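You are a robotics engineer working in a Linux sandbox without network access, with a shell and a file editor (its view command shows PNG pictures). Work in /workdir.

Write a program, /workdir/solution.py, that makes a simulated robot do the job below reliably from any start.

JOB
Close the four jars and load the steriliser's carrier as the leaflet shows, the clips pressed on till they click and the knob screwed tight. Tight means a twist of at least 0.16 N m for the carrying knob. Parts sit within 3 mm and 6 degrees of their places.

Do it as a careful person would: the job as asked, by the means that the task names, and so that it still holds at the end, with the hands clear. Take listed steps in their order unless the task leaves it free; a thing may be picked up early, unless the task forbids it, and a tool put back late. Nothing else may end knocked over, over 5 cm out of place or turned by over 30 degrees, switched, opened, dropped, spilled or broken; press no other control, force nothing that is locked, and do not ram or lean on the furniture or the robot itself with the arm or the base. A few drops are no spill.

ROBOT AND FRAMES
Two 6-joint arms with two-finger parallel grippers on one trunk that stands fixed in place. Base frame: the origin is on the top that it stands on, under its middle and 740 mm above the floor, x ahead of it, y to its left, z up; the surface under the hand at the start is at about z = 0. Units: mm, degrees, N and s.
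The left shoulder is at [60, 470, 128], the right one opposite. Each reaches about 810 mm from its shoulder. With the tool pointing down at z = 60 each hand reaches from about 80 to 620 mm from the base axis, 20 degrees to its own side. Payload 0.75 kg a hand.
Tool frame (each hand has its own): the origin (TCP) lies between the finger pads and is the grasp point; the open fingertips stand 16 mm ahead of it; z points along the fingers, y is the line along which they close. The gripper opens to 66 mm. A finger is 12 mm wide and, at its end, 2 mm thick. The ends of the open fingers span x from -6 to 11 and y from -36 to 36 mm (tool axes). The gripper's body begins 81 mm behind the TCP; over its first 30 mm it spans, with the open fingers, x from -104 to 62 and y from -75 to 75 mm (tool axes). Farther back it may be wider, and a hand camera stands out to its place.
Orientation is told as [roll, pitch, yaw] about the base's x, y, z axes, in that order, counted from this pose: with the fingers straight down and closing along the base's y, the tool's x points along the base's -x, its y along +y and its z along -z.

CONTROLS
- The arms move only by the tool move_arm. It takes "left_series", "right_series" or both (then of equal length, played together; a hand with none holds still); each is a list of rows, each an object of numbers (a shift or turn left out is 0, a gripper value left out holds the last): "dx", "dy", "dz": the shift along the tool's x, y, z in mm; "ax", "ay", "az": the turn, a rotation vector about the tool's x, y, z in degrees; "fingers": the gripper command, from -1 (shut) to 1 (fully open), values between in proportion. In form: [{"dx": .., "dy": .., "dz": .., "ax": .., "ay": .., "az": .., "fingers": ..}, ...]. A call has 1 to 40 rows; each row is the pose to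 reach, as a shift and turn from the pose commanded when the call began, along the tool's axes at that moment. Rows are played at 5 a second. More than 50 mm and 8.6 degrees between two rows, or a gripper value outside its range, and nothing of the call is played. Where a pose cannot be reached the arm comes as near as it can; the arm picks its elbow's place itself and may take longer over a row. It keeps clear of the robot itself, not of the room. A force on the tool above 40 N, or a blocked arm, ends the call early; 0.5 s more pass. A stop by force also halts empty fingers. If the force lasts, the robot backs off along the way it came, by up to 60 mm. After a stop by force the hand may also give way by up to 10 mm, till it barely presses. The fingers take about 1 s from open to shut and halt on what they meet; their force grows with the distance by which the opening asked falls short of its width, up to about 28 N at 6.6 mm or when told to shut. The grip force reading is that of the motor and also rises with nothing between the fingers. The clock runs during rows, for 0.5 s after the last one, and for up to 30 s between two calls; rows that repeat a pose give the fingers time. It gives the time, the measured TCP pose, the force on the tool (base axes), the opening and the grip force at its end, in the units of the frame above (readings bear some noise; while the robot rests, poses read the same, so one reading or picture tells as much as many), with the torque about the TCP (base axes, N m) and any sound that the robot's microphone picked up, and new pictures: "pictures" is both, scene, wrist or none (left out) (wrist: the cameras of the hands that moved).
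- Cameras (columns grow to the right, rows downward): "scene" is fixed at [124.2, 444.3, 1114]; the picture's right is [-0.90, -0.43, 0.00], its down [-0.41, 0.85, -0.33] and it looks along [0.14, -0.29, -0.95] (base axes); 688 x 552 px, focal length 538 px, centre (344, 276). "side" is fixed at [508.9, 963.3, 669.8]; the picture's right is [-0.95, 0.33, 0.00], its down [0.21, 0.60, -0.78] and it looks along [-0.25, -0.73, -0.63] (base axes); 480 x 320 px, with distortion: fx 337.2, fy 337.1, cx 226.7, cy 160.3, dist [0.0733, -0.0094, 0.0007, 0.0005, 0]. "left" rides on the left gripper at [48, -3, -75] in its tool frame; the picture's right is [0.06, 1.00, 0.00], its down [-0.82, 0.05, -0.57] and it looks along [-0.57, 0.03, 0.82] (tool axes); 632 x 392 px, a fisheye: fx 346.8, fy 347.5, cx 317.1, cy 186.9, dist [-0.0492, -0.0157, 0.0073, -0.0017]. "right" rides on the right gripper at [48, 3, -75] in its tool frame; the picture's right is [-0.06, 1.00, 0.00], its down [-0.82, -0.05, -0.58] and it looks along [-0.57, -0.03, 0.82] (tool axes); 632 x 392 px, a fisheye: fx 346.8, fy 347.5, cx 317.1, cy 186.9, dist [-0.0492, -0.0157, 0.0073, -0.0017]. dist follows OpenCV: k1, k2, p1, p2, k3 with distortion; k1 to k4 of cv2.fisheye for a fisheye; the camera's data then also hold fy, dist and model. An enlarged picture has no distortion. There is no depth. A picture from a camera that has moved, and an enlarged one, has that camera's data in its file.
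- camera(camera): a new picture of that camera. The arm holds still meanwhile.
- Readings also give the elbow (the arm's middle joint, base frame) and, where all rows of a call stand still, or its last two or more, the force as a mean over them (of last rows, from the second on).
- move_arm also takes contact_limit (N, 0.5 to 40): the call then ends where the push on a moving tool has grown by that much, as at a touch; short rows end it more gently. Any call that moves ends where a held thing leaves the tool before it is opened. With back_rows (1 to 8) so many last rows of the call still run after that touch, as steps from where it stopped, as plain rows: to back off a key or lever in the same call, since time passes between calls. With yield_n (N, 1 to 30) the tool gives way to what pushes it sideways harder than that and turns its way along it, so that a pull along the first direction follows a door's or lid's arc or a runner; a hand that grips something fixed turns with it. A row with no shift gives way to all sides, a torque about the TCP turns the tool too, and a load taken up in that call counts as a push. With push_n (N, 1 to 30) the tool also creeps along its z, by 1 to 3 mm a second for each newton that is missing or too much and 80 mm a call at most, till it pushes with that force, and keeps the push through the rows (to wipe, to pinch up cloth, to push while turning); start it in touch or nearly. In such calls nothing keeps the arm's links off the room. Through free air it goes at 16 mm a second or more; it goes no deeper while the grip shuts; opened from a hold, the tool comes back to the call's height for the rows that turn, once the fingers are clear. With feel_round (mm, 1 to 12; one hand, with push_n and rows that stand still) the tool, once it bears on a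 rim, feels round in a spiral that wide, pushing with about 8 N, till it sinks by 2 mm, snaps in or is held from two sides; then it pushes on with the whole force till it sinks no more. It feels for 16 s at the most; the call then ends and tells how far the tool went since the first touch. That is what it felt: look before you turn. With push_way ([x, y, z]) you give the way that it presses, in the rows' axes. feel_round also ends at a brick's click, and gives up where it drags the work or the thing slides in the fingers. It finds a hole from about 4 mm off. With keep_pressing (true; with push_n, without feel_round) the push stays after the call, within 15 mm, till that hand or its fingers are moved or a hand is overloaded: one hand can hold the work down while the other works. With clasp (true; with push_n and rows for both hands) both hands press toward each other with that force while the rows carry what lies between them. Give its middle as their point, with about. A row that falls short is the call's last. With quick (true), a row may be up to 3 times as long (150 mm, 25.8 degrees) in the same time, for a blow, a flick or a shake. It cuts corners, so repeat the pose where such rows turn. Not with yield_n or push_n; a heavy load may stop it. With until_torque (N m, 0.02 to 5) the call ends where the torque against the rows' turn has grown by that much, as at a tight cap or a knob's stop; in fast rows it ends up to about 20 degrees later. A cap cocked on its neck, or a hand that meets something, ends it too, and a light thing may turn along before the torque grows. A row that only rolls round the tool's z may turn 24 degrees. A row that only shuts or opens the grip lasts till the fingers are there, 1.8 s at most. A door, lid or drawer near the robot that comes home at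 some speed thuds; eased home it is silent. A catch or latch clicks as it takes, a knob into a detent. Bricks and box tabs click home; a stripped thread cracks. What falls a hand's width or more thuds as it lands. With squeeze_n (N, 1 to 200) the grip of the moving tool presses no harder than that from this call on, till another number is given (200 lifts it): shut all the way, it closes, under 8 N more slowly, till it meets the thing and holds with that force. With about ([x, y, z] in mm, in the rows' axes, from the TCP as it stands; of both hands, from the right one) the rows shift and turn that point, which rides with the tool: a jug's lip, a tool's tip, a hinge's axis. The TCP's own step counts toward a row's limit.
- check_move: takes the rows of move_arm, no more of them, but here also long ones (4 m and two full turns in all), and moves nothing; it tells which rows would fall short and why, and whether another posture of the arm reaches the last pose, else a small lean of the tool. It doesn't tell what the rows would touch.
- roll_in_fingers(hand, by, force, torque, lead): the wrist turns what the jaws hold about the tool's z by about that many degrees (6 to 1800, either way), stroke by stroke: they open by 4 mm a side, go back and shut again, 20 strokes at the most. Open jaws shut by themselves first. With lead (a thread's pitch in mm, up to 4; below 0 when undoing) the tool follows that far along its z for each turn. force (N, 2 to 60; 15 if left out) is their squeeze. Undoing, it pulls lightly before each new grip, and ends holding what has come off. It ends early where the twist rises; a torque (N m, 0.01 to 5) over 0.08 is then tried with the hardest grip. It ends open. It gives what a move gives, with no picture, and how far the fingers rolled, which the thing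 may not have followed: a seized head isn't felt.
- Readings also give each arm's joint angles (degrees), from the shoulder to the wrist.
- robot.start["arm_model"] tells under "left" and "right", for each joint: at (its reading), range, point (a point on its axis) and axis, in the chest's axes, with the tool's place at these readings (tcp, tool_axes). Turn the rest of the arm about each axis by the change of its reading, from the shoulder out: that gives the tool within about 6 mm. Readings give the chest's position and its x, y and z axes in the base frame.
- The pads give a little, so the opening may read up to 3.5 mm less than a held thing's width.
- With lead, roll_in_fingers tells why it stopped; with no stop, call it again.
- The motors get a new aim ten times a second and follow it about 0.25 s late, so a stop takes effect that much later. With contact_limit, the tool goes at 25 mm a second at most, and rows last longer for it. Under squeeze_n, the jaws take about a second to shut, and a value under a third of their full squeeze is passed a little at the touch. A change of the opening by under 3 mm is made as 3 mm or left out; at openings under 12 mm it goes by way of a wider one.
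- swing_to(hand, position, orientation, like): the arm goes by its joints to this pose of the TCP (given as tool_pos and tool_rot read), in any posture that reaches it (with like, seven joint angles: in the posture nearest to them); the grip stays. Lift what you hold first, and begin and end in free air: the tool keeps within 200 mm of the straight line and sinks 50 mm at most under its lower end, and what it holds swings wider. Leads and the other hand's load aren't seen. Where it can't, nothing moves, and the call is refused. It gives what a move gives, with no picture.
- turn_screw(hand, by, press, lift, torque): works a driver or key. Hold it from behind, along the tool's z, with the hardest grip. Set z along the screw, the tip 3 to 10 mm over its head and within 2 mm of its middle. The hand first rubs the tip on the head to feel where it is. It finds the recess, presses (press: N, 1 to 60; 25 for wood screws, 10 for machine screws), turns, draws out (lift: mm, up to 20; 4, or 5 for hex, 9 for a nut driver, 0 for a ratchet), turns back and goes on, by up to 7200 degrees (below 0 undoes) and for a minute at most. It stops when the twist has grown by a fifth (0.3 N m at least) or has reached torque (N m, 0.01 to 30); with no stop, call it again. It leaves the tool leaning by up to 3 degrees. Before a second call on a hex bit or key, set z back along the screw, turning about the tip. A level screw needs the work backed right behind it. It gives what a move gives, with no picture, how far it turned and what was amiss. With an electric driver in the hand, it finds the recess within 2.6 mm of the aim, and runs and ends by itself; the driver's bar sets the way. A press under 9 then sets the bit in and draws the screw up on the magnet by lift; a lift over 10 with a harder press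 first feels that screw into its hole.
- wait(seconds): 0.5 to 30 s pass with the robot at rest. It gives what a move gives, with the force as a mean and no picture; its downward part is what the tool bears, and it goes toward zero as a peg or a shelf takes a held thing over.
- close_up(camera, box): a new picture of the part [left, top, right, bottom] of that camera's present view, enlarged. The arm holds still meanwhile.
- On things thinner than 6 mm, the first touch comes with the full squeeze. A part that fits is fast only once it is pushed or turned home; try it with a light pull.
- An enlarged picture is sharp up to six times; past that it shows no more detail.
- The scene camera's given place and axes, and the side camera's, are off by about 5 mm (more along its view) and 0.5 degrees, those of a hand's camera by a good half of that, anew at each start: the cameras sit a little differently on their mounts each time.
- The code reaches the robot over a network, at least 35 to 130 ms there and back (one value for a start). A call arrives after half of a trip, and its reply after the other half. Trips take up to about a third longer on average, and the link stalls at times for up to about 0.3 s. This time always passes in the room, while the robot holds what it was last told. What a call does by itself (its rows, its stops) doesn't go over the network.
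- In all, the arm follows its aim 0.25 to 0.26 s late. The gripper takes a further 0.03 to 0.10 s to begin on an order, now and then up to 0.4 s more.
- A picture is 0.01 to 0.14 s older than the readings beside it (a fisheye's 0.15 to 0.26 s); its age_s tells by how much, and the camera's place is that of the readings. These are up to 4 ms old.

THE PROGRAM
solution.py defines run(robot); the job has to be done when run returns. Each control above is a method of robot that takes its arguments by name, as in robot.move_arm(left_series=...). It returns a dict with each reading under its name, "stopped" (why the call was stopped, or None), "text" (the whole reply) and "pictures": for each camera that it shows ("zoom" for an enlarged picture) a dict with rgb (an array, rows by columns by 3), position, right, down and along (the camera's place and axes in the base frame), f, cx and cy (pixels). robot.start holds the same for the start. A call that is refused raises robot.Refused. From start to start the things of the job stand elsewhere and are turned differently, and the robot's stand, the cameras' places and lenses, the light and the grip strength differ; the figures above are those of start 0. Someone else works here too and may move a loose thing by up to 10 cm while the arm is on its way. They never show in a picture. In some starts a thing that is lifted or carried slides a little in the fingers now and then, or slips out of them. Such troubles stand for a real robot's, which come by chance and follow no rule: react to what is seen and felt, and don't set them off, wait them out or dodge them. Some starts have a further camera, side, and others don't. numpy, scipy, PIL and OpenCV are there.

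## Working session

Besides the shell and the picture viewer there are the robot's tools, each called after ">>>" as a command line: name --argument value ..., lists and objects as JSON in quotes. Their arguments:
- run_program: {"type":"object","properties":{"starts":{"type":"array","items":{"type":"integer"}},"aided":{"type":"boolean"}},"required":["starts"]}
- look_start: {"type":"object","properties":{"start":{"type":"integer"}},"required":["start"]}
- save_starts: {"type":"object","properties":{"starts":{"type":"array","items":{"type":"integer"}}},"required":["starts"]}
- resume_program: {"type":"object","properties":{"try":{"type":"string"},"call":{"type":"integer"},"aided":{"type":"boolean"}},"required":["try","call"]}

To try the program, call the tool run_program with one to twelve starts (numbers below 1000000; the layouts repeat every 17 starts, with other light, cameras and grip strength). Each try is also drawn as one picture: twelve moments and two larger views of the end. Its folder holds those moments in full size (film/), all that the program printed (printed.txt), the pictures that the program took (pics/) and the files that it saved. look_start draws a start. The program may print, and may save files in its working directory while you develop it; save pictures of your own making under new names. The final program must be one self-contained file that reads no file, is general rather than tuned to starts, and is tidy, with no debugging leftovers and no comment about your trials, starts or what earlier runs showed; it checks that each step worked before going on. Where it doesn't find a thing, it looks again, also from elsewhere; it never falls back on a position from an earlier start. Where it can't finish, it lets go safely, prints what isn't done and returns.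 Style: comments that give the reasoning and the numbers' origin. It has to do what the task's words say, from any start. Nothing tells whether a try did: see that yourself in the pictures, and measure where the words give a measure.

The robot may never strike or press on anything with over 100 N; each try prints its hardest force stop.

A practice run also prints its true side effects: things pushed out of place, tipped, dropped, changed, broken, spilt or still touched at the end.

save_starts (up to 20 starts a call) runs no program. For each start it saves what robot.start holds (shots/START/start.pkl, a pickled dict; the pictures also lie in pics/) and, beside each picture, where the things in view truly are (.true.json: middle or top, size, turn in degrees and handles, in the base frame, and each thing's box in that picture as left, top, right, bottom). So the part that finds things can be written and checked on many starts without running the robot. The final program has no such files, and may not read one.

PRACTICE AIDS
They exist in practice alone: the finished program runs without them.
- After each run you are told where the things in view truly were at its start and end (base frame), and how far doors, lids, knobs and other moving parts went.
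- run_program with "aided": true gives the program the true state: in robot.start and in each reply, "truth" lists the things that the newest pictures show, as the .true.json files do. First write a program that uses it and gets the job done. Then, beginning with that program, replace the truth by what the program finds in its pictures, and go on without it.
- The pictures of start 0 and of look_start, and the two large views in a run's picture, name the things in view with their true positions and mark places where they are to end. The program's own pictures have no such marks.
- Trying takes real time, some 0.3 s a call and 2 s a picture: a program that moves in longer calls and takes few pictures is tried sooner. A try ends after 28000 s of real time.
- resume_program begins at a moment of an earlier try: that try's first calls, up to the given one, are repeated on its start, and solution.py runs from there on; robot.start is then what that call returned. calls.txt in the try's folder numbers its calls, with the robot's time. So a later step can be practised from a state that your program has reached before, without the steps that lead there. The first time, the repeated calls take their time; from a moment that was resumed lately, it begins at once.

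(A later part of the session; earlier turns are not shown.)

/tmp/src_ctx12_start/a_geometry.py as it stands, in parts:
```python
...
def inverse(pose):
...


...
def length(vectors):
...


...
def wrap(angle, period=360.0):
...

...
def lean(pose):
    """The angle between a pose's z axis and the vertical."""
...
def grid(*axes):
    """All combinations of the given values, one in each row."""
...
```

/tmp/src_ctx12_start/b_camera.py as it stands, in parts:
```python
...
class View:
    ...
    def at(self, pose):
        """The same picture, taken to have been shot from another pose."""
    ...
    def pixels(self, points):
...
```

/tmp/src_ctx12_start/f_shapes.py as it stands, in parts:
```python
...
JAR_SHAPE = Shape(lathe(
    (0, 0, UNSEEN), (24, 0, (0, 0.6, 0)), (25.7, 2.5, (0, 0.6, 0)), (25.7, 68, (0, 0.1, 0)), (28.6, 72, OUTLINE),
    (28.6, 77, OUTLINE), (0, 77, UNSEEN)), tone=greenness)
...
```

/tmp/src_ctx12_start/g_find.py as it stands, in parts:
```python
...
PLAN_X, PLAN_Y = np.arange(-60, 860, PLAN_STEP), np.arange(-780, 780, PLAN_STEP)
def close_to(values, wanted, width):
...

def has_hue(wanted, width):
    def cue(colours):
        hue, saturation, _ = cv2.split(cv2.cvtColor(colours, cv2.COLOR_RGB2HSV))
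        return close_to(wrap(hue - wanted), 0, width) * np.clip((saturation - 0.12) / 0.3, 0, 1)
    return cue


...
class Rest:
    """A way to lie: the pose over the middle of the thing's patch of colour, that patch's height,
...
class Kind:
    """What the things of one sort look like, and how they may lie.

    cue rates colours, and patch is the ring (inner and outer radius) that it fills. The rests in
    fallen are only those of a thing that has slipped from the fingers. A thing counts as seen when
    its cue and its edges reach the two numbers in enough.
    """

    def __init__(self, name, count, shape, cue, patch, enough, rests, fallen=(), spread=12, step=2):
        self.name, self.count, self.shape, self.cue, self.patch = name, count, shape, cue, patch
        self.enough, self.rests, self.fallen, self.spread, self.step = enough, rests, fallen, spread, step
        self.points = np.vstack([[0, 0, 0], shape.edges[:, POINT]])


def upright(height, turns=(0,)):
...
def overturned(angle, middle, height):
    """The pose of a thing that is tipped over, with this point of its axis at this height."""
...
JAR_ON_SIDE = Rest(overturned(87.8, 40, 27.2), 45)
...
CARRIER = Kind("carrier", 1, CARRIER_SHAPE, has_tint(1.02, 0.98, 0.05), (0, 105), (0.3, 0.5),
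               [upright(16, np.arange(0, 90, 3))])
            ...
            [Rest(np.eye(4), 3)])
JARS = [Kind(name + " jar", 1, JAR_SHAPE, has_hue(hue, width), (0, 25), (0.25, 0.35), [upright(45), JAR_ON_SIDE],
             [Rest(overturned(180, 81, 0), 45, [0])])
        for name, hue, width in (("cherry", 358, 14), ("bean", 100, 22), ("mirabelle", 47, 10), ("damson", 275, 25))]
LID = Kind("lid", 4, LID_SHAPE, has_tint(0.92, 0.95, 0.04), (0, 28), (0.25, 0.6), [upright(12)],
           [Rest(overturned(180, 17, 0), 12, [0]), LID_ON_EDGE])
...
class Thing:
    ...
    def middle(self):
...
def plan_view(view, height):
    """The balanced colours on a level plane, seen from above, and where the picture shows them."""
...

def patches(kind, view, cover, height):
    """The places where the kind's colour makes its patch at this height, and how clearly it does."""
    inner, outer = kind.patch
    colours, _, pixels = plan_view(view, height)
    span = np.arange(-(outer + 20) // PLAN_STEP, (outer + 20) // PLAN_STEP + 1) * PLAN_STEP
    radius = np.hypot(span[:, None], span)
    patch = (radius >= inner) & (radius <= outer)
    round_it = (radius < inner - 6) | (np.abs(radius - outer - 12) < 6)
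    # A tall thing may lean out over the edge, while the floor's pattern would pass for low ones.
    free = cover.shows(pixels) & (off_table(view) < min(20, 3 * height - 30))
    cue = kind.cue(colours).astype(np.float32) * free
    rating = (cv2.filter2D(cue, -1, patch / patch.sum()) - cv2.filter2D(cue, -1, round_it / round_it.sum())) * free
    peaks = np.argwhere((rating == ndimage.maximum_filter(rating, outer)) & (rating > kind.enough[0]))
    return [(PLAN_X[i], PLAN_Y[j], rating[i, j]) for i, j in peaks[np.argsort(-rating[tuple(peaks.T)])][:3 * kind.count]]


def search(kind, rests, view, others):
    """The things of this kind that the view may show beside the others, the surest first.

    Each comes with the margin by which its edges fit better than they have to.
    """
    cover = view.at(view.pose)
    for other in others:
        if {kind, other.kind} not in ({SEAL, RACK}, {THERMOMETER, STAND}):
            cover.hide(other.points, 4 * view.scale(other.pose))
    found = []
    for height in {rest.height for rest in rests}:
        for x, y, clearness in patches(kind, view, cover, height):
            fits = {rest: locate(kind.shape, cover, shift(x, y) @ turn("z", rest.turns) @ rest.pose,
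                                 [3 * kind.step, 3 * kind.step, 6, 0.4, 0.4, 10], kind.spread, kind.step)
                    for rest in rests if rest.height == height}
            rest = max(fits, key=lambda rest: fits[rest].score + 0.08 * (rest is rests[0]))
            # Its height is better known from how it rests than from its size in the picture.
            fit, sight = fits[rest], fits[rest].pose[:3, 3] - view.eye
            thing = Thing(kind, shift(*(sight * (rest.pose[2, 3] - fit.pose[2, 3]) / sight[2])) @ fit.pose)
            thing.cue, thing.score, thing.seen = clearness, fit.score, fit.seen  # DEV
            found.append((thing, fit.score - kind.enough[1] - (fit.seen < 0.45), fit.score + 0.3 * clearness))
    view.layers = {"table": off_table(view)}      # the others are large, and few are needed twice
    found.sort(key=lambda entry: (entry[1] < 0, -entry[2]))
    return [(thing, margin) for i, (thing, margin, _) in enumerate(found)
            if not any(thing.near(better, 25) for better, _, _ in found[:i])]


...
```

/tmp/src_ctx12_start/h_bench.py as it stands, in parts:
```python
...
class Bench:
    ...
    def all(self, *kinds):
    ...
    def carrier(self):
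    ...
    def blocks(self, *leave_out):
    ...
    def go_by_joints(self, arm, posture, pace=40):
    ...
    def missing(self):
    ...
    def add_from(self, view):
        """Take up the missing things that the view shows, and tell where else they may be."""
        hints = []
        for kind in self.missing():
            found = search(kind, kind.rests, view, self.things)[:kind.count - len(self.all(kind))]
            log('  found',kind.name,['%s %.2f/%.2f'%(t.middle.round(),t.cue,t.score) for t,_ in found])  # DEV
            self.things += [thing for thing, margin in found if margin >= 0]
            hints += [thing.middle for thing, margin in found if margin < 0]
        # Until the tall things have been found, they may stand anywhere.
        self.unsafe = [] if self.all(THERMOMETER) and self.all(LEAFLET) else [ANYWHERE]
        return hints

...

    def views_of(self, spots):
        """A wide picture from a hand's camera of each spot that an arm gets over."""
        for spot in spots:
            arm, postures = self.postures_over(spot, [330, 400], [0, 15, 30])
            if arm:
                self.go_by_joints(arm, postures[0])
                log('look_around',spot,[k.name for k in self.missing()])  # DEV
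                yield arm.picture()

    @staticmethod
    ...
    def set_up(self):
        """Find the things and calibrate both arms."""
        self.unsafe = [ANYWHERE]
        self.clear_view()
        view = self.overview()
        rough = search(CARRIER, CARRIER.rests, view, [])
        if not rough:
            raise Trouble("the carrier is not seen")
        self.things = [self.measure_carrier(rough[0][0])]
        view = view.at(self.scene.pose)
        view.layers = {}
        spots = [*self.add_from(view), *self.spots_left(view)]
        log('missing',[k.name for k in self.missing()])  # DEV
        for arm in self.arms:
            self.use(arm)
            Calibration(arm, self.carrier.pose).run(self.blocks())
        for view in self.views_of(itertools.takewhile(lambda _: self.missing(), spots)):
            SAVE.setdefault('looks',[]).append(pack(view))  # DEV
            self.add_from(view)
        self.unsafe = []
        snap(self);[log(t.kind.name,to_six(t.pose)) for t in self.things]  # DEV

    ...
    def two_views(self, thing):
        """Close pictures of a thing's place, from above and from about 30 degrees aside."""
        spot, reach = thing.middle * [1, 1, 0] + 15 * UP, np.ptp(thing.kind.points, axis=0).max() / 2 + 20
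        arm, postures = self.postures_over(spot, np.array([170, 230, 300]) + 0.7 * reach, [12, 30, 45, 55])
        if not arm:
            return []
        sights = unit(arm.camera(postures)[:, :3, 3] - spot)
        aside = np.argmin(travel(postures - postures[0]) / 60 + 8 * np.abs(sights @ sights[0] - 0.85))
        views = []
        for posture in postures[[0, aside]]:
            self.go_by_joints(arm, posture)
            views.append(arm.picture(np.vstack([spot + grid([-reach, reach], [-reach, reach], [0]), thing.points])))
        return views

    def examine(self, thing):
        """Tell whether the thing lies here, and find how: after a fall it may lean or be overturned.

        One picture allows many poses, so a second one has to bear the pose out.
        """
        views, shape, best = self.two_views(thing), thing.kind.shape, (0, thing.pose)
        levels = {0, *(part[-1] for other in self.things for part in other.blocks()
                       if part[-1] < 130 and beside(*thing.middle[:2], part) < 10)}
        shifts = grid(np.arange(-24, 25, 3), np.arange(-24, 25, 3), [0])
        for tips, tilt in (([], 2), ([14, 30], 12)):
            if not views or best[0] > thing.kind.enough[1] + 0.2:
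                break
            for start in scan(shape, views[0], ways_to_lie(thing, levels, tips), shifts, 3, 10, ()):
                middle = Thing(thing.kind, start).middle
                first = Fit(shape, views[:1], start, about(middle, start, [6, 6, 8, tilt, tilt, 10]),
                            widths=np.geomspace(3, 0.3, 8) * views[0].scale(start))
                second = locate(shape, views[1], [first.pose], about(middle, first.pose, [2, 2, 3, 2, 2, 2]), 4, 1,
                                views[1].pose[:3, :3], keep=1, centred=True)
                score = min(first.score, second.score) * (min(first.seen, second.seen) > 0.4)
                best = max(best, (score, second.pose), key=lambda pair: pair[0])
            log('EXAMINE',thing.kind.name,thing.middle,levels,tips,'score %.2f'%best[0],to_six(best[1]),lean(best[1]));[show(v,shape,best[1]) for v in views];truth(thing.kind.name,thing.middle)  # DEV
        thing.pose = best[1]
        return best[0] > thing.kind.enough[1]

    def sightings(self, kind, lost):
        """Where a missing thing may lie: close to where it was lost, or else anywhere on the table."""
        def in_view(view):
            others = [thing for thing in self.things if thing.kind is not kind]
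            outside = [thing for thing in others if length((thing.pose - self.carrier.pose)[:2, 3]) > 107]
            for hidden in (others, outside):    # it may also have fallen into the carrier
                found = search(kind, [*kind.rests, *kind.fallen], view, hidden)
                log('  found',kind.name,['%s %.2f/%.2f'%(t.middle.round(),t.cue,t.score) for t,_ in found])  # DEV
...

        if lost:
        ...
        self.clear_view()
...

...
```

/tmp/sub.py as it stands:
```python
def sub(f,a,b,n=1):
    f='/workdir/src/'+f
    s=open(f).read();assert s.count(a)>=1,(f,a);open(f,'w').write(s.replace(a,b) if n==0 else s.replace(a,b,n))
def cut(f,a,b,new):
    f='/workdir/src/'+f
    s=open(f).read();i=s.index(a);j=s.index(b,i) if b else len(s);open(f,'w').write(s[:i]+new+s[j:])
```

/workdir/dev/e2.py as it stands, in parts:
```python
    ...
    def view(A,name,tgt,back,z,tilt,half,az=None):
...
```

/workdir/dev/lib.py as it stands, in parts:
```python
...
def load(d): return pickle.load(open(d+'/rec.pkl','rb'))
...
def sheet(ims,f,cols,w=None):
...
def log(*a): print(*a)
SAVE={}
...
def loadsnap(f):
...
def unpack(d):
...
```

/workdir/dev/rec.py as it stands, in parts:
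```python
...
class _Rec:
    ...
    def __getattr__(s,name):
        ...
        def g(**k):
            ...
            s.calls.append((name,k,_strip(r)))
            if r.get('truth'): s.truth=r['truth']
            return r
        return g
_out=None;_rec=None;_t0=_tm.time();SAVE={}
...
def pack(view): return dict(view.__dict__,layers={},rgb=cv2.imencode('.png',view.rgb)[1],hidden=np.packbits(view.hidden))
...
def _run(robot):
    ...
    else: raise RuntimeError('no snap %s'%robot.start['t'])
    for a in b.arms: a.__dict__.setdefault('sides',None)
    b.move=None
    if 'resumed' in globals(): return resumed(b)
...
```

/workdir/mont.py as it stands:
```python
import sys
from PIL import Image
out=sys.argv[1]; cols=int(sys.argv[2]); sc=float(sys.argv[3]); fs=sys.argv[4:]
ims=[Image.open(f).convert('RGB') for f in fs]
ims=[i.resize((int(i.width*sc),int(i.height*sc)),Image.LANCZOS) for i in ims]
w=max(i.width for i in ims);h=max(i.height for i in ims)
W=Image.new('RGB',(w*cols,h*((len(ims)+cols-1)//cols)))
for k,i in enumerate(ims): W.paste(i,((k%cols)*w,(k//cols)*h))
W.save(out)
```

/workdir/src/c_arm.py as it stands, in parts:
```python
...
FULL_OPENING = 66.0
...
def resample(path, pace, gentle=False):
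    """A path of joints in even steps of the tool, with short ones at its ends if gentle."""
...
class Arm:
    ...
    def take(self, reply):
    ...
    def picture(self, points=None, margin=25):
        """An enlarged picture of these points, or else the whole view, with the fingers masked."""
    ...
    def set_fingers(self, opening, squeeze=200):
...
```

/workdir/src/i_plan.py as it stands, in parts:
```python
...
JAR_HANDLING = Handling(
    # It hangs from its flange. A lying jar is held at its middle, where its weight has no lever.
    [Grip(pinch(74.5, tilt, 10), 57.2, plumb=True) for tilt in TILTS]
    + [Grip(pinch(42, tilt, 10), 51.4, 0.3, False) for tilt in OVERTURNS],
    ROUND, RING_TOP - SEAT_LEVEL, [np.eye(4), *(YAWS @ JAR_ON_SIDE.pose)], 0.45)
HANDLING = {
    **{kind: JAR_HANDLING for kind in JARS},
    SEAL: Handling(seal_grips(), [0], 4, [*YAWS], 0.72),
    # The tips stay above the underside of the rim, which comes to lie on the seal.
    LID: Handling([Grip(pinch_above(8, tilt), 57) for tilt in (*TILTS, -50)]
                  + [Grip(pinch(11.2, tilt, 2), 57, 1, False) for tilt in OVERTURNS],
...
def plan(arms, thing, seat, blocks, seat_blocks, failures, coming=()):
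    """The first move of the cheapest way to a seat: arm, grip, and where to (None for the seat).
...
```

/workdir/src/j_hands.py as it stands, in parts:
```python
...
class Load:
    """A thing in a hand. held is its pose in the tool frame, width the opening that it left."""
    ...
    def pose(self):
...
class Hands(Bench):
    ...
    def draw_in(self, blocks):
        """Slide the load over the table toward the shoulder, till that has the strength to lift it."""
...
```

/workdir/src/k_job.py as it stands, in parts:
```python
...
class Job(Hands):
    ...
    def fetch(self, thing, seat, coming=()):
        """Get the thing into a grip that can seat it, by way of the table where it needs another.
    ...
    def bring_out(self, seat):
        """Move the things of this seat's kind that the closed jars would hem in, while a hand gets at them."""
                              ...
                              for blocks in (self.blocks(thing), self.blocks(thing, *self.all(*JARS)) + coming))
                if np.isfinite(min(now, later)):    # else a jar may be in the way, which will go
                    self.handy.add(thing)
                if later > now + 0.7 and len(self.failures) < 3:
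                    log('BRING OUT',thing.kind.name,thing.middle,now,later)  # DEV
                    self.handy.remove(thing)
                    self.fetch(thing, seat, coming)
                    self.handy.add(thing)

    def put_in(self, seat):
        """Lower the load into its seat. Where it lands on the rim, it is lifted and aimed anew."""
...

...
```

```bash
cd /workdir && cat > /tmp/e4.py <<'E'
exec(open('/workdir/dev/sub.py').read())
f='k_job.py'
cut(f,'''                if np.isfinite(min(now, later)):    # else''','    def put_in(self','''                if later > now + 0.7 and len(self.failures) < 3:
                    log('BRING OUT',thing.kind.name,thing.middle,now,later)  # DEV
                    self.fetch(thing, seat, coming)
                if np.isfinite(min(now, later)):    # else a loose jar may be in the way, which will go
                    self.handy.add(thing)

''')
s=open('/workdir/dev/rec.py').read()
s=s.replace("            if r.get('truth'): s.truth=r['truth']\n","            if r.get('truth'): s.truth=r['truth']\n            if r.get('t',0)>3600 or _tm.process_time()>1400: raise RuntimeError('dev cap')\n")
s=s.replace("    for a in b.arms: a.__dict__.setdefault('sides',None)\n","    for a in b.arms: a.__dict__.setdefault('stopped',None)\n    b.__dict__.setdefault('handy',set())\n")
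open('/workdir/dev/rec.py','w').write(s)
E
python3 /tmp/e4.py; cat > /tmp/j1.py <<'E'
exec(open('/workdir/dev/lib.py').read())
ims=[]
for run in ('036_start121','035_start107','036_start123','036_start205'):
    S=load('runs/'+run)[2]
    print(run,len(S.get('overviews',[])))
    os.system(f'grep -nE "TROUBLE|found|EXAMINE|truth" runs/{run}/out.txt | grep -iE "jar" | cut -c1-200 | head -24')
v=unpack(load('runs/036_start121')[2]['overviews'][1])
u=v.pixels([219,121,25]).astype(int)
Image.fromarray(cv2.resize(v.rgb[u[1]-150:u[1]+150,u[0]-200:u[0]+200],None,fx=2,fy=2)).save('/tmp/a.png')
E
python3 /tmp/j1.py
```

```text
6:[23]   found cherry jar ['[407. 218.  39.] 0.73/0.58']
7:[23]   found bean jar ['[205.  -1.  39.] 0.61/0.69']
8:[23]   found mirabelle jar ['[405. 396.  39.] 0.78/0.63']
9:[23]   found damson jar ['[271. 246.  39.] 0.40/0.66']
111:[123]    truth bean jar [444.0, -97.0, 53.0] 142.0 0 [12.0, 93.0]
113:[123]    truth bean jar [444.0, -97.0, 53.0] 142.0 0 [12.0, 93.0]
138:[174]    truth mirabelle jar [348.0, -6.0, 53.0] -27.0 0 [12.0, 93.0]
140:[174]    truth mirabelle jar [348.0, -6.0, 53.0] -27.0 0 [12.0, 93.0]
158:[207]    truth cherry jar [441.0, -3.0, 53.0] -168.0 0 [12.0, 93.0]
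160:[207]    truth cherry jar [441.0, -3.0, 53.0] -168.0 0 [12.0, 93.0]
172:[227] TROUBLE the damson jar is not where it was ['  File "solution.py", line 2478, in recover', '    ~~~~~~~~~~~~~~~~~^^', '    raise Lost(load.thing)']
174:[230]   found damson jar []
175:[230]   found damson jar []
176:[236] EXAMINE damson jar [244.28 209.66 149.3 ] {0} [] score 0.12 [256.15 190.41  22.81 -94.48  46.82  96.51] 88.76131633264801
177:[236]    truth damson jar [219.0, 121.0, 27.0] -5.0 87 [-11.0, 65.0]
178:[236] EXAMINE damson jar [244.28 209.66 149.3 ] {0} [14, 30] score 0.12 [ 253.58  224.4    44.84 -122.51   -7.19   93.7 ] 101.62048049069575
179:[236]    truth damson jar [219.0, 121.0, 27.0] -5.0 87 [-11.0, 65.0]
180:[252]   found damson jar []
181:[252]   found damson jar []
183:[257]   found damson jar []
184:[257]   found damson jar []
186:[264]   found damson jar []
187:[264]   found damson jar []
189:[271]   found damson jar []
6:[22]   found cherry jar []
7:[22]   found bean jar ['[363. 417.  39.] 0.67/0.63']
8:[22]   found mirabelle jar ['[433. 265.  39.] 0.79/0.65']
9:[22]   found damson jar ['[233. 346.  39.] 0.39/0.64']
72:[89]   found cherry jar []
74:[95]   found cherry jar ['[167. 668.  28.] 0.54/0.54']
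113:[127]    truth mirabelle jar [317.0, 106.0, 53.0] -134.0 0 [12.0, 93.0]
115:[127]    truth mirabelle jar [317.0, 106.0, 53.0] -134.0 0 [12.0, 93.0]
132:[160]    truth damson jar [327.0, 14.0, 53.0] 156.0 0 [12.0, 93.0]
134:[160]    truth damson jar [327.0, 14.0, 53.0] 156.0 0 [12.0, 93.0]
138:[166] TROUBLE the bean jar is not where it was ['  File "solution.py", line 1990, in look_at', '           ~~~~~~~~~~~~^^^^^^^^^^^^^^^^^^^^^^^^^^^^^', '    raise Lost(thing)']
140:[169]   found bean jar ['[294. 404.  39.] 0.59/0.76']
141:[175] EXAMINE bean jar [293.58 404.19  38.52] {0} [] score 0.50 [294.04 407.26  -0.96  -0.02   1.15  -3.82] 1.1504849736633844
142:[175]    truth bean jar [284.0, 413.0, 41.0] -17.0 0 [0.0, 81.0]
143:[175] EXAMINE bean jar [293.58 404.19  38.52] {0} [14, 30] score 0.58 [294.51 405.71   0.16  -0.41   0.92   9.53] 1.0046873811587353
144:[175]    truth bean jar [284.0, 413.0, 41.0] -17.0 0 [0.0, 81.0]
161:[209]    truth bean jar [420.0, 23.0, 53.0] 158.0 0 [12.0, 93.0]
163:[209]    truth bean jar [420.0, 23.0, 53.0] 158.0 0 [12.0, 93.0]
192:[269]    truth cherry jar [410.0, 116.0, 53.0] 15.0 0 [12.0, 93.0]
194:[269]    truth cherry jar [410.0, 116.0, 53.0] 15.0 0 [12.0, 93.0]
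509:[896] TROUBLE the damson jar is not where it was ['  File "solution.py", line 1990, in look_at', '           ~~~~~~~~~~~~^^^^^^^^^^^^^^^^^^^^^^^^^^^^^', '    raise Lost(thing)']
6:[23]   found cherry jar ['[141. 331.  39.] 0.64/0.65']
7:[23]   found bean jar ['[454. 320.  39.] 0.75/0.71']
8:[23]   found mirabelle jar ['[473. 417.  39.] 0.76/0.72']
9:[23]   found damson jar ['[641.  -2.  39.] 0.49/0.66']
102:[109] TROUBLE the mirabelle jar is not where it was ['  File "solution.py", line 2478, in recover', '    ~~~~~~~~~~~~~~~~~^^', '    raise Lost(load.thing)']
104:[112]   found mirabelle jar ['[472. 413.  39.] 0.30/0.97']
105:[118] EXAMINE mirabelle jar [472.27 413.28  38.5 ] {0} [] score 0.49 [473.14 406.33  72.31   4.61 179.21  -3.28] 177.78838871963566
106:[118]    truth mirabelle jar [471.0, 405.0, 41.0] 145.0 0 [0.0, 81.0]
107:[118] EXAMINE mirabelle jar [472.27 413.28  38.5 ] {0} [14, 30] score 0.49 [473.14 406.33  72.31   4.61 179.21  -3.28] 177.78838871963566
108:[118]    truth mirabelle jar [471.0, 405.0, 41.0] 145.0 0 [0.0, 81.0]
127:[152]    truth cherry jar [423.0, 138.0, 53.0] -50.0 0 [12.0, 93.0]
129:[152]    truth cherry jar [423.0, 138.0, 53.0] -50.0 0 [12.0, 93.0]
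147:[185]    truth bean jar [413.0, 45.0, 53.0] 169.0 0 [12.0, 93.0]
149:[185]    truth bean jar [413.0, 45.0, 53.0] 169.0 0 [12.0, 93.0]
164:[217] TROUBLE the mirabelle jar is not where it was ['  File "solution.py", line 2005, in look_at', '           ~~~~~~~~~~~~^^^^^^^^^^^^^^^^^^^^^^^^^^^^^', '    raise Lost(thing)']
166:[220]   found mirabelle jar ['[472. 414.  39.] 0.80/0.97']
167:[226] EXAMINE mirabelle jar [471.62 414.07  38.5 ] {0} [] score 0.63 [472.31 412.79   0.47  -0.05  -0.14  -0.22] 0.14847244187798522
168:[226]    truth mirabelle jar [471.0, 405.0, 41.0] 145.0 0 [0.0, 81.0]
186:[258]    truth mirabelle jar [331.0, 148.0, 53.0] 111.0 0 [12.0, 93.0]
188:[258]    truth mirabelle jar [331.0, 148.0, 53.0] 111.0 0 [12.0, 93.0]
6:[23]   found cherry jar ['[501. 251.  39.] 0.64/0.65']
7:[23]   found bean jar ['[453.  22.  39.] 0.69/0.56']
8:[23]   found mirabelle jar []
9:[23]   found damson jar ['[491. 414.  39.] 0.39/0.41']
72:[99]   found mirabelle jar ['[272. 522.  39.] 0.76/0.65']
104:[115] TROUBLE the cherry jar is not where it was ['  File "solution.py", line 2478, in recover', '    ~~~~~~~~~~~~~~~~~^^', '    raise Lost(load.thing)']
106:[118]   found cherry jar []
107:[118]   found cherry jar []
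108:[124] EXAMINE cherry jar [501.45 249.93  68.27] {0} [] score 0.24 [495.99 249.3   78.44   0.94 179.5   -2.27] 178.47324296775423
109:[124]    truth cherry jar [489.0, 250.0, 41.0] 134.0 0 [0.0, 81.0]
110:[124] EXAMINE cherry jar [501.45 249.93  68.27] {0} [14, 30] score 0.24 [495.99 249.3   78.44   0.94 179.5   -2.27] 178.47324296775423
111:[124]    truth cherry jar [489.0, 250.0, 41.0] 134.0 0 [0.0, 81.0]
112:[140]   found cherry jar ['[500. 251.  39.] 0.64/0.64']
113:[140]   found cherry jar ['[500. 251.  39.] 0.64/0.64']
115:[145]   found cherry jar []
116:[145]   found cherry jar []
118:[152]   found cherry jar []
119:[152]   found cherry jar []
121:[158]   found cherry jar []
122:[158]   found cherry jar []
124:[165]   found cherry jar []
125:[165]   found cherry jar []
127:[172]   found cherry jar ['[500. 246.  42.] 0.53/0.51']
128:[172]   found cherry jar ['[500. 246.  42.] 0.53/0.51']
036_start121 3
035_start107 1
036_start123 1
036_start205 3
```

View /tmp/a.png

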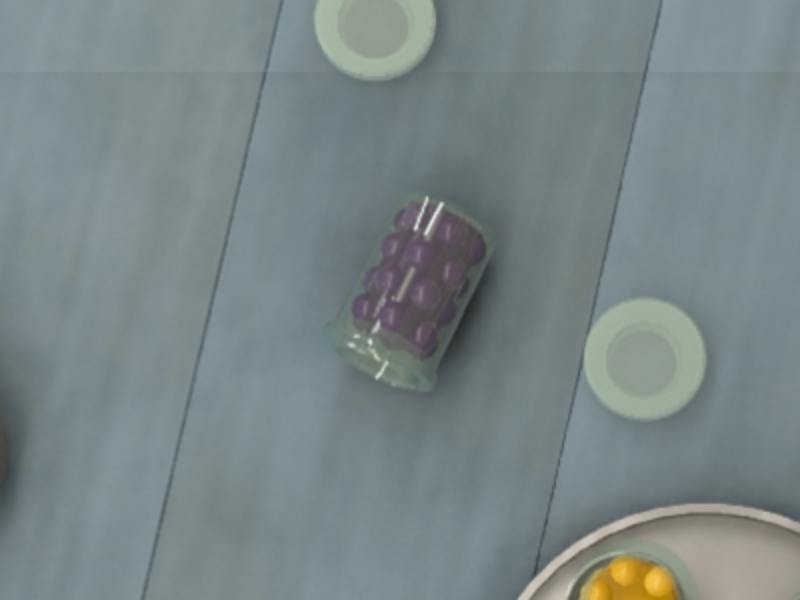

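```bash
cd /workdir && ls runs/036_start205/pics | sed -n 1,200p | grep png | awk -F_ '$1>=112 && $1<=126' ; ls runs/036_start205/v01[12]* runs/036_start123/v011* runs/036_start123/v022*; ls runs/036_start205/pics | head -5; ls runs/036_start205/pics | wc -l
```

```text
114_zoom.png
124_left.png
runs/036_start123/v0118_003.jpg
runs/036_start123/v0118_004.jpg
runs/036_start123/v0118_005.jpg
runs/036_start123/v0118_006.jpg
runs/036_start123/v0226_023.jpg
runs/036_start123/v0226_024.jpg
runs/036_start205/v0124_003.jpg
runs/036_start205/v0124_004.jpg
runs/036_start205/v0124_005.jpg
runs/036_start205/v0124_006.jpg
000_left.json
000_left.png
000_right.json
000_right.png
000_scene.json
430
```

```bash
cd /workdir && ls runs/036_start205/pics/*_left.png | head; python3 mont.py /tmp/a.png 3 0.75 runs/036_start205/v0124_003.jpg runs/036_start205/v0124_004.jpg $(ls runs/036_start205/pics/*_left.png | sed -n 3p) runs/036_start123/v0118_003.jpg runs/036_start123/v0118_004.jpg runs/036_start123/v0226_023.jpg
```

```text
runs/036_start205/pics/000_left.png
runs/036_start205/pics/124_left.png
runs/036_start205/pics/145_left.png
runs/036_start205/pics/173_left.png
runs/036_start205/pics/188_left.png
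runs/036_start205/pics/204_left.png
runs/036_start205/pics/207_left.png
runs/036_start205/pics/220_left.png
runs/036_start205/pics/225_left.png
runs/036_start205/pics/245_left.png
```

View /tmp/a.png

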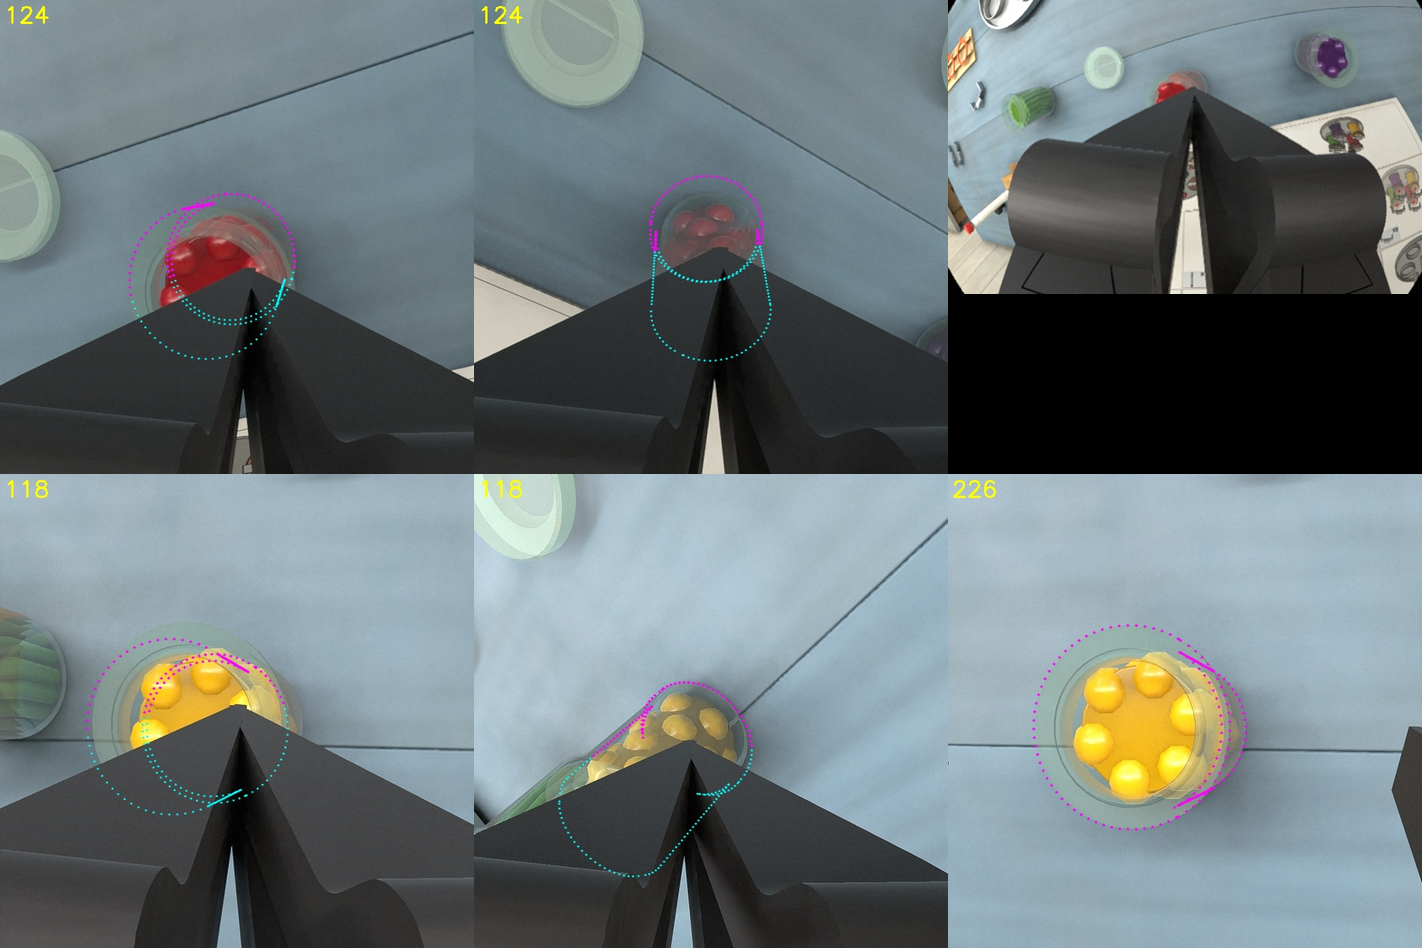

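```bash
cd /workdir && cat > /tmp/e5.py <<'E'
exec(open('/workdir/dev/sub.py').read())
f='h_bench.py'
sub(f,'''    def views_of(self, spots):''','''    def picture_from(self, arm, posture, points=None):
        self.go_by_joints(arm, posture)
        if arm.opening < FULL_OPENING - 3:      # shut fingers hide the middle of the view
            arm.set_fingers(FULL_OPENING)
        return arm.picture(points)

    def views_of(self, spots):''')
sub(f,'''                self.go_by_joints(arm, postures[0])
                log('look_around',spot,[k.name for k in self.missing()])  # DEV
                yield arm.picture()
''','''                log('look_around',spot,[k.name for k in self.missing()])  # DEV
                yield self.picture_from(arm, postures[0])
''')
cut(f,'''        views = []
        for posture in postures[[0, aside]]:''','''    def examine(''','''        outline = np.vstack([spot + grid([-reach, reach], [-reach, reach], [0]), thing.points])
        return [self.picture_from(arm, posture, outline) for posture in postures[[0, aside]]]

''')
sub(f,'''        levels = {0, *(part[-1] for other in self.things for part in other.blocks()
''','''        levels = {0, *(round(part[-1]) for other in self.things for part in other.blocks()
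''')
sub(f,'''    def sightings(self, kind, lost):
        """Where a missing thing may lie: close to where it was lost, or else anywhere on the table."""
        def in_view(view):
''','''    def sightings(self, kind, lost):
        """Where a missing thing may lie: close to where it was lost, or else anywhere on the table."""
        def in_view(view):
            SAVE.setdefault('finds',[]).append((kind.name,pack(view),[(t.kind.name,t.pose) for t in self.things]))  # DEV
''')
E
python3 /tmp/e5.py; cat > /tmp/j2.py <<'E'
exec(open('/workdir/dev/lib.py').read())
ims=[]
for run,i,xy in (('036_start121',1,(219,121)),('036_start121',2,(219,121)),('036_start121',0,(271,246))):
    v=unpack(load('runs/'+run)[2]['overviews'][i])
    c,sh,_=plan_view(v,45)
    a,b=np.searchsorted(PLAN_X,xy[0]),np.searchsorted(PLAN_Y,xy[1])
    p=c[a-30:a+30,b-30:b+30];ims.append(cv2.resize(p.clip(0,255).astype(np.uint8),None,fx=6,fy=6,interpolation=0))
    q=c[a-8:a+8,b-8:b+8].reshape(-1,3);h=cv2.cvtColor(q[None],cv2.COLOR_RGB2HSV)[0]
    print(np.percentile(q,[10,50,90],axis=0),np.percentile(h,[10,50,90],axis=0))
sheet(ims,'/tmp/a.png',3)
E
python3 /tmp/j2.py
```

```text
[[ 88.76  79.46  86.35]
 [ 99.63  88.96 100.66]
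 [120.57 110.02 121.51]] [[281.76   0.08  88.79]
 [296.42   0.11 101.16]
 [327.46   0.16 122.74]]
[[ 88.69  79.5   86.13]
 [ 99.28  88.71 100.68]
 [119.97 109.82 121.48]] [[282.1    0.08  88.69]
 [297.16   0.11 100.88]
 [326.58   0.16 123.36]]
[[ 72.36  41.84  79.75]
 [ 86.23  60.    91.88]
 [111.41 105.35 114.85]] [[269.7    0.04  79.75]
 [287.59   0.35  91.88]
 [292.97   0.49 114.85]]
```

View /tmp/a.png

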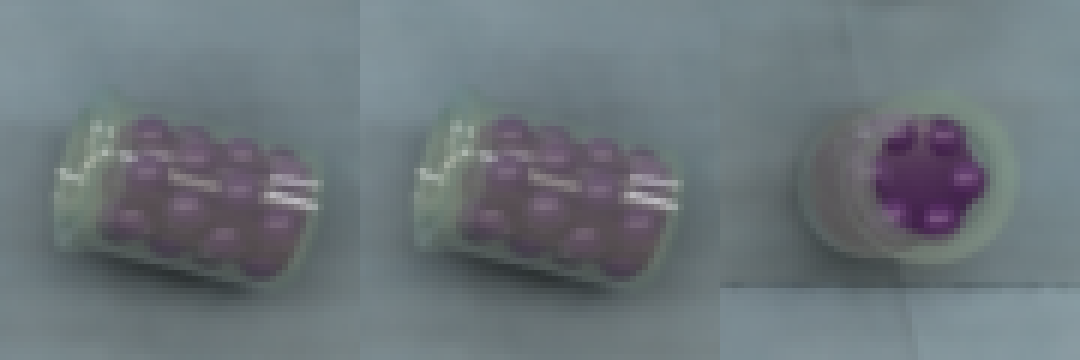

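```bash
cd /workdir && cat > /tmp/e6.py <<'E'
exec(open('/workdir/dev/sub.py').read())
f='g_find.py'
sub(f,'''def has_hue(wanted, width):
    def cue(colours):
        hue, saturation, _ = cv2.split(cv2.cvtColor(colours, cv2.COLOR_RGB2HSV))
        return close_to(wrap(hue - wanted), 0, width) * np.clip((saturation - 0.12) / 0.3, 0, 1)
''','''def has_hue(wanted, width, vivid=0.42):
    """The hue counts in full from the saturation vivid on."""
    def cue(colours):
        hue, saturation, _ = cv2.split(cv2.cvtColor(colours, cv2.COLOR_RGB2HSV))
        return close_to(wrap(hue - wanted), 0, width) * np.clip(1.4 * saturation / vivid - 0.4, 0, 1)
''')
sub(f,'''    cue rates colours, and patch is the ring (inner and outer radius) that it fills. The rests in
    fallen are only those of a thing that has slipped from the fingers. A thing counts as seen when
    its cue and its edges reach the two numbers in enough.
    """

    def __init__(self, name, count, shape, cue, patch, enough, rests, fallen=(), spread=12, step=2):
        self.name, self.count, self.shape, self.cue, self.patch = name, count, shape, cue, patch
        self.enough, self.rests, self.fallen, self.spread, self.step = enough, rests, fallen, spread, step
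''','''    cue rates colours, and patch is the ring (inner and outer radius) that it fills. The rests in
    fallen, and fallen_cue, are only for a thing that may have slipped from the fingers. A thing
    counts as seen when its cue and its edges reach the two numbers in enough.
    """

    def __init__(self, name, count, shape, cue, patch, enough, rests, fallen=(), fallen_cue=None, spread=12, step=2):
        self.name, self.count, self.shape, self.cue, self.patch = name, count, shape, cue, patch
        self.enough, self.rests, self.fallen, self.fallen_cue = enough, rests, fallen, fallen_cue or cue
        self.spread, self.step = spread, step
''')
sub(f,'''JARS = [Kind(name + " jar", 1, JAR_SHAPE, has_hue(hue, width), (0, 25), (0.25, 0.35), [upright(45), JAR_ON_SIDE],
             [Rest(overturned(180, 81, 0), 45, [0])])
        for name, hue, width in (("cherry", 358, 14), ("bean", 100, 22), ("mirabelle", 47, 10), ("damson", 275, 25))]
''','''# The fruit is vivid in the open mouth, and dull through the glass of a jar that has fallen over.
JARS = [Kind(name + " jar", 1, JAR_SHAPE, has_hue(hue, width), (0, 25), (0.25, 0.35), [upright(45), JAR_ON_SIDE],
             [Rest(overturned(180, 81, 0), 45, [0])], has_hue(hue, 1.4 * width, dull))
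        for name, hue, width, dull in (("cherry", 358, 14, 0.25), ("bean", 100, 22, 0.16),
                                       ("mirabelle", 47, 10, 0.35), ("damson", 275, 25, 0.1))]
''')
sub(f,'''def patches(kind, view, cover, height):''','''def patches(kind, cue, view, cover, height):''')
sub(f,'''    cue = kind.cue(colours).astype(np.float32) * free
    rating = (cv2.filter2D(cue, -1, patch / patch.sum()) - cv2.filter2D(cue, -1, round_it / round_it.sum())) * free
''','''    rating = cv2.filter2D(cue(colours).astype(np.float32) * free, -1, patch / patch.sum() - round_it / round_it.sum()) * free
''')
sub(f,'def search(kind, rests, view, others):','def search(kind, view, others, fallen=False):')
sub(f,'''    cover = view.at(view.pose)
    for other''','''    rests, cue = ([*kind.rests, *kind.fallen], kind.fallen_cue) if fallen else (kind.rests, kind.cue)
    cover = view.at(view.pose)
    for other''')
sub(f,'patches(kind, view, cover, height):\n            fits','patches(kind, cue, view, cover, height):\n            fits')
f='h_bench.py'
sub(f,'search(kind, kind.rests, view, self.things)','search(kind, view, self.things)')
sub(f,'search(CARRIER, CARRIER.rests, view, [])','search(CARRIER, view, [])')
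sub(f,'search(kind, [*kind.rests, *kind.fallen], view, hidden)','search(kind, view, hidden, fallen=True)')
E
python3 /tmp/e6.py; cat > /tmp/j3.py <<'E'
exec(open('/workdir/dev/lib.py').read())
for run,i,snapc in (('036_start121',1,'s0227'),('036_start205',1,'s0115'),('036_start204',0,None),('036_start109',0,None),('036_start207',0,None)):
    v=unpack(load('runs/'+run)[2]['overviews'][i])
    job=loadsnap(f'runs/{run}/{snapc}.snap' if snapc else sorted(glob.glob(f'runs/{run}/s*.snap'))[0])
    v=v.at(job.scene.pose)
    for k in JARS:
        others=[t for t in job.things if t.kind is not k]
        outside=[t for t in others if length((t.pose-job.carrier.pose)[:2,3])>107]
        for h in (others,outside):
            print(run,k.name,[t.middle.round() for t in job.all(k)],['%s lean %d %.2f/%.2f'%(t.middle.round(),lean(t.pose),t.cue,t.score) for t,m in search(k,v,h,True)])
E
python3 /tmp/j3.py
```

```text
036_start121 cherry jar [array([445.,   2.,  51.])] []
036_start121 cherry jar [array([445.,   2.,  51.])] ['[446.   4.  39.] lean 0 0.85/0.47']
036_start121 bean jar [array([447., -90.,  52.])] []
036_start121 bean jar [array([447., -90.,  52.])] ['[449. -90.  39.] lean 0 0.90/0.76']
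036_start121 mirabelle jar [array([352.,  -1.,  51.])] ['[230. 600.  39.] lean 0 0.34/0.31', '[638. 603.  39.] lean 0 0.32/0.28']
036_start121 mirabelle jar [array([352.,  -1.,  51.])] ['[352.   1.  39.] lean 0 0.90/0.67', '[230. 600.  39.] lean 0 0.34/0.31', '[638. 603.  39.] lean 0 0.32/0.28']
036_start121 damson jar [array([244., 210., 149.])] ['[221. 127.  29.] lean 87 0.52/0.72']
036_start121 damson jar [array([244., 210., 149.])] ['[221. 127.  29.] lean 87 0.52/0.72']
036_start205 cherry jar [array([501., 250.,  68.])] ['[500. 251.  39.] lean 0 0.79/0.64']
036_start205 cherry jar [array([501., 250.,  68.])] ['[500. 251.  39.] lean 0 0.79/0.64']
036_start205 bean jar [array([453.,  22.,  39.])] ['[453.  22.  39.] lean 0 0.81/0.70']
036_start205 bean jar [array([453.,  22.,  39.])] ['[453.  22.  39.] lean 0 0.81/0.70']
036_start205 mirabelle jar [array([272., 522.,  39.])] ['[ 320. -652.   29.] lean 87 0.31/0.41', '[ 477. -653.   39.] lean 0 0.30/0.26', '[  90. -650.   39.] lean 0 0.30/0.24']
036_start205 mirabelle jar [array([272., 522.,  39.])] ['[ 320. -652.   29.] lean 87 0.31/0.41', '[ 477. -653.   39.] lean 0 0.30/0.26', '[  90. -650.   39.] lean 0 0.30/0.24']
036_start205 damson jar [array([491., 414.,  39.])] ['[490. 414.  39.] lean 0 0.52/0.67', '[ -49. -296.   39.] lean 0 0.41/0.10']
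036_start205 damson jar [array([491., 414.,  39.])] ['[490. 414.  39.] lean 0 0.52/0.67', '[ -49. -296.   39.] lean 0 0.41/0.10']
036_start204 cherry jar [array([202., 320.,  39.])] ['[202. 320.  39.] lean 0 0.79/0.42']
036_start204 cherry jar [array([202., 320.,  39.])] ['[202. 320.  39.] lean 0 0.79/0.42']
036_start204 bean jar [array([498., 355.,  39.])] ['[498. 355.  39.] lean 0 0.75/0.63']
036_start204 bean jar [array([498., 355.,  39.])] ['[498. 355.  39.] lean 0 0.75/0.63']
036_start204 mirabelle jar [array([482., 609.,  39.])] ['[482. 609.  39.] lean 0 0.72/0.56', '[511. 729.  39.] lean 0 0.32/0.29', '[ 451. -573.   39.] lean 0 0.33/0.24']
036_start204 mirabelle jar [array([482., 609.,  39.])] ['[482. 609.  39.] lean 0 0.72/0.56', '[511. 729.  39.] lean 0 0.32/0.29', '[ 451. -573.   39.] lean 0 0.33/0.24']
036_start204 damson jar [array([565.,  95.,  39.])] ['[566.  95.  39.] lean 0 0.54/0.47']
036_start204 damson jar [array([565.,  95.,  39.])] ['[566.  95.  39.] lean 0 0.54/0.47']
036_start109 cherry jar [array([446., 242.,  39.])] ['[446. 242.  39.] lean 0 0.81/0.66']
036_start109 cherry jar [array([446., 242.,  39.])] ['[446. 242.  39.] lean 0 0.81/0.66']
036_start109 bean jar [array([437., 345.,  39.])] ['[437. 345.  39.] lean 0 0.84/0.66']
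036_start109 bean jar [array([437., 345.,  39.])] ['[437. 345.  39.] lean 0 0.84/0.66']
036_start109 mirabelle jar [array([462., 522.,  39.])] ['[462. 522.  39.] lean 0 0.77/0.73', '[739. 143.  29.] lean 87 0.36/0.26', '[ 765. -446.   39.] lean 0 0.30/0.12']
036_start109 mirabelle jar [array([462., 522.,  39.])] ['[462. 522.  39.] lean 0 0.77/0.73', '[739. 143.  29.] lean 87 0.36/0.26', '[ 765. -446.   39.] lean 0 0.30/0.12']
036_start109 damson jar [array([587.,  38.,  39.])] ['[587.  38.  39.] lean 0 0.62/0.69']
036_start109 damson jar [array([587.,  38.,  39.])] ['[587.  38.  39.] lean 0 0.62/0.69']
036_start207 cherry jar [array([239., 573.,  39.])] ['[239. 573.  39.] lean 0 0.71/0.67']
036_start207 cherry jar [array([239., 573.,  39.])] ['[239. 573.  39.] lean 0 0.71/0.67']
036_start207 bean jar [array([146., 287.,  39.])] ['[146. 287.  39.] lean 0 0.92/0.72']
036_start207 bean jar [array([146., 287.,  39.])] ['[146. 287.  39.] lean 0 0.92/0.72']
036_start207 mirabelle jar [array([373., 596.,  39.])] ['[373. 596.  39.] lean 0 0.71/0.72', '[ 465. -536.   39.] lean 0 0.33/0.34', '[491. 759.  39.] lean 0 0.25/0.24']
036_start207 mirabelle jar [array([373., 596.,  39.])] ['[373. 596.  39.] lean 0 0.71/0.72', '[ 465. -536.   39.] lean 0 0.33/0.34', '[491. 759.  39.] lean 0 0.25/0.24']
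036_start207 damson jar [array([417., 497.,  39.])] ['[417. 497.  39.] lean 0 0.49/0.64']
036_start207 damson jar [array([417., 497.,  39.])] ['[417. 497.  39.] lean 0 0.49/0.64']
```

```bash
cd /workdir && sed -i 's/("mirabelle", 47, 10, 0.35)/("mirabelle", 47, 10, 0.5)/' src/g_find.py && python3 /tmp/j3.py | grep mira | cut -c1-200 && cat > /tmp/t1.py <<'E'
exec(open('/workdir/dev/lib.py').read())
job=loadsnap(sorted(glob.glob('runs/036_start204/s*.snap'))[0]);job.handy=set()
def fetch(thing,seat,coming=()):
    t0=time.time();here,there=job.blocks(thing),job.blocks(thing,*seat.stack)
    plan(job.arms,thing,seat.pose(job.carrier),here,there,[],coming);print(time.time()-t0)
job.fetch=fetch
t0=time.time()
for step in job.steps[1:-1]: job.bring_out(step[0])
print(len(job.handy),time.time()-t0,[(t.kind.name,t.middle.round()) for t in job.things if t.kind in HANDLING and t not in job.handy])
job=loadsnap('runs/036_start123/s0185.snap')
st,calls,S=load('runs/036_start123')
arm=job.arms[0];arm.take(calls[197][2]);jar=job.all(JARS[3])[0];grip=JAR_HANDLING.grips[11]
job.load=Load(arm,jar,grip,inverse(grip.pose))
arm.go=lambda p,pace:print(p.round(1),resample(np.vstack([arm.joints,p]),pace,True).shape)
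t0=time.time();job.draw_in(job.blocks(jar));print(time.time()-t0)
E
python3 /tmp/t1.py
```

```text
036_start121 mirabelle jar [array([352.,  -1.,  51.])] ['[230. 600.  39.] lean 0 0.34/0.31', '[638. 603.  39.] lean 0 0.34/0.28']
036_start121 mirabelle jar [array([352.,  -1.,  51.])] ['[352.   1.  39.] lean 0 0.85/0.67', '[230. 600.  39.] lean 0 0.34/0.31', '[638. 603.  39.] lean 0 0.34/0.28']
036_start205 mirabelle jar [array([272., 522.,  39.])] ['[  82. -664.   29.] lean 87 0.29/0.47', '[ 320. -652.   29.] lean 87 0.29/0.41', '[ 470. -632.   39.] lean 0 0.32/0.24']
036_start205 mirabelle jar [array([272., 522.,  39.])] ['[  82. -664.   29.] lean 87 0.29/0.47', '[ 320. -652.   29.] lean 87 0.29/0.41', '[ 470. -632.   39.] lean 0 0.32/0.24']
036_start204 mirabelle jar [array([482., 609.,  39.])] ['[482. 609.  39.] lean 0 0.62/0.56', '[511. 729.  39.] lean 0 0.34/0.29', '[ 451. -573.   39.] lean 0 0.34/0.24']
036_start204 mirabelle jar [array([482., 609.,  39.])] ['[482. 609.  39.] lean 0 0.62/0.56', '[511. 729.  39.] lean 0 0.34/0.29', '[ 451. -573.   39.] lean 0 0.34/0.24']
036_start109 mirabelle jar [array([462., 522.,  39.])] ['[462. 522.  39.] lean 0 0.70/0.74', '[743. 140.  29.] lean 87 0.26/0.25', '[ 768. -451.   39.] lean 0 0.26/0.21']
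036_start109 mirabelle jar [array([462., 522.,  39.])] ['[462. 522.  39.] lean 0 0.70/0.74', '[743. 140.  29.] lean 87 0.26/0.25', '[ 768. -451.   39.] lean 0 0.26/0.21']
036_start207 mirabelle jar [array([373., 596.,  39.])] ['[373. 596.  39.] lean 0 0.61/0.72', '[ 465. -536.   39.] lean 0 0.37/0.34', '[477. 741.  39.] lean 0 0.28/0.21']
036_start207 mirabelle jar [array([373., 596.,  39.])] ['[373. 596.  39.] lean 0 0.61/0.72', '[ 465. -536.   39.] lean 0 0.37/0.34', '[477. 741.  39.] lean 0 0.28/0.21']
13 10.94992971420288 [('cherry jar', array([202., 320.,  39.])), ('bean jar', array([498., 355.,  39.])), ('mirabelle jar', array([482., 609.,  39.])), ('thermometer', array([ 585., -136.,   98.])), ('damson jar', array([565.,  95.,  39.]))]
DRAW [-32.38  83.98   0.     0.     0.    10.  ] 1.4086394812647183 11.57675559543592 12.976320489534743 11.422783726576263
[[-43.6  58.2  47.8  47.9  21.  -55.8]
 [-43.5  56.2  51.9  53.   20.3 -61.6]
 [-43.4  54.3  55.6  57.9  20.  -67.2]
 [-43.3  52.6  59.   62.6  19.8 -72.5]
 [-43.2  51.   62.2  67.   19.9 -77.5]
 [-43.1  49.5  65.2  71.   20.1 -82.2]
 [-43.   48.1  68.   74.7  20.4 -86.5]
 [-42.9  46.7  70.6  78.   20.9 -90.5]
 [-42.7  45.4  73.2  81.   21.4 -94.2]
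 [-42.6  44.2  75.6  83.7  22.  -97.6]] (63, 6)
  drawn [ 31.6  -85.97  -4.  ] [2.1, -2.9, 1.9]
1.205911636352539
```

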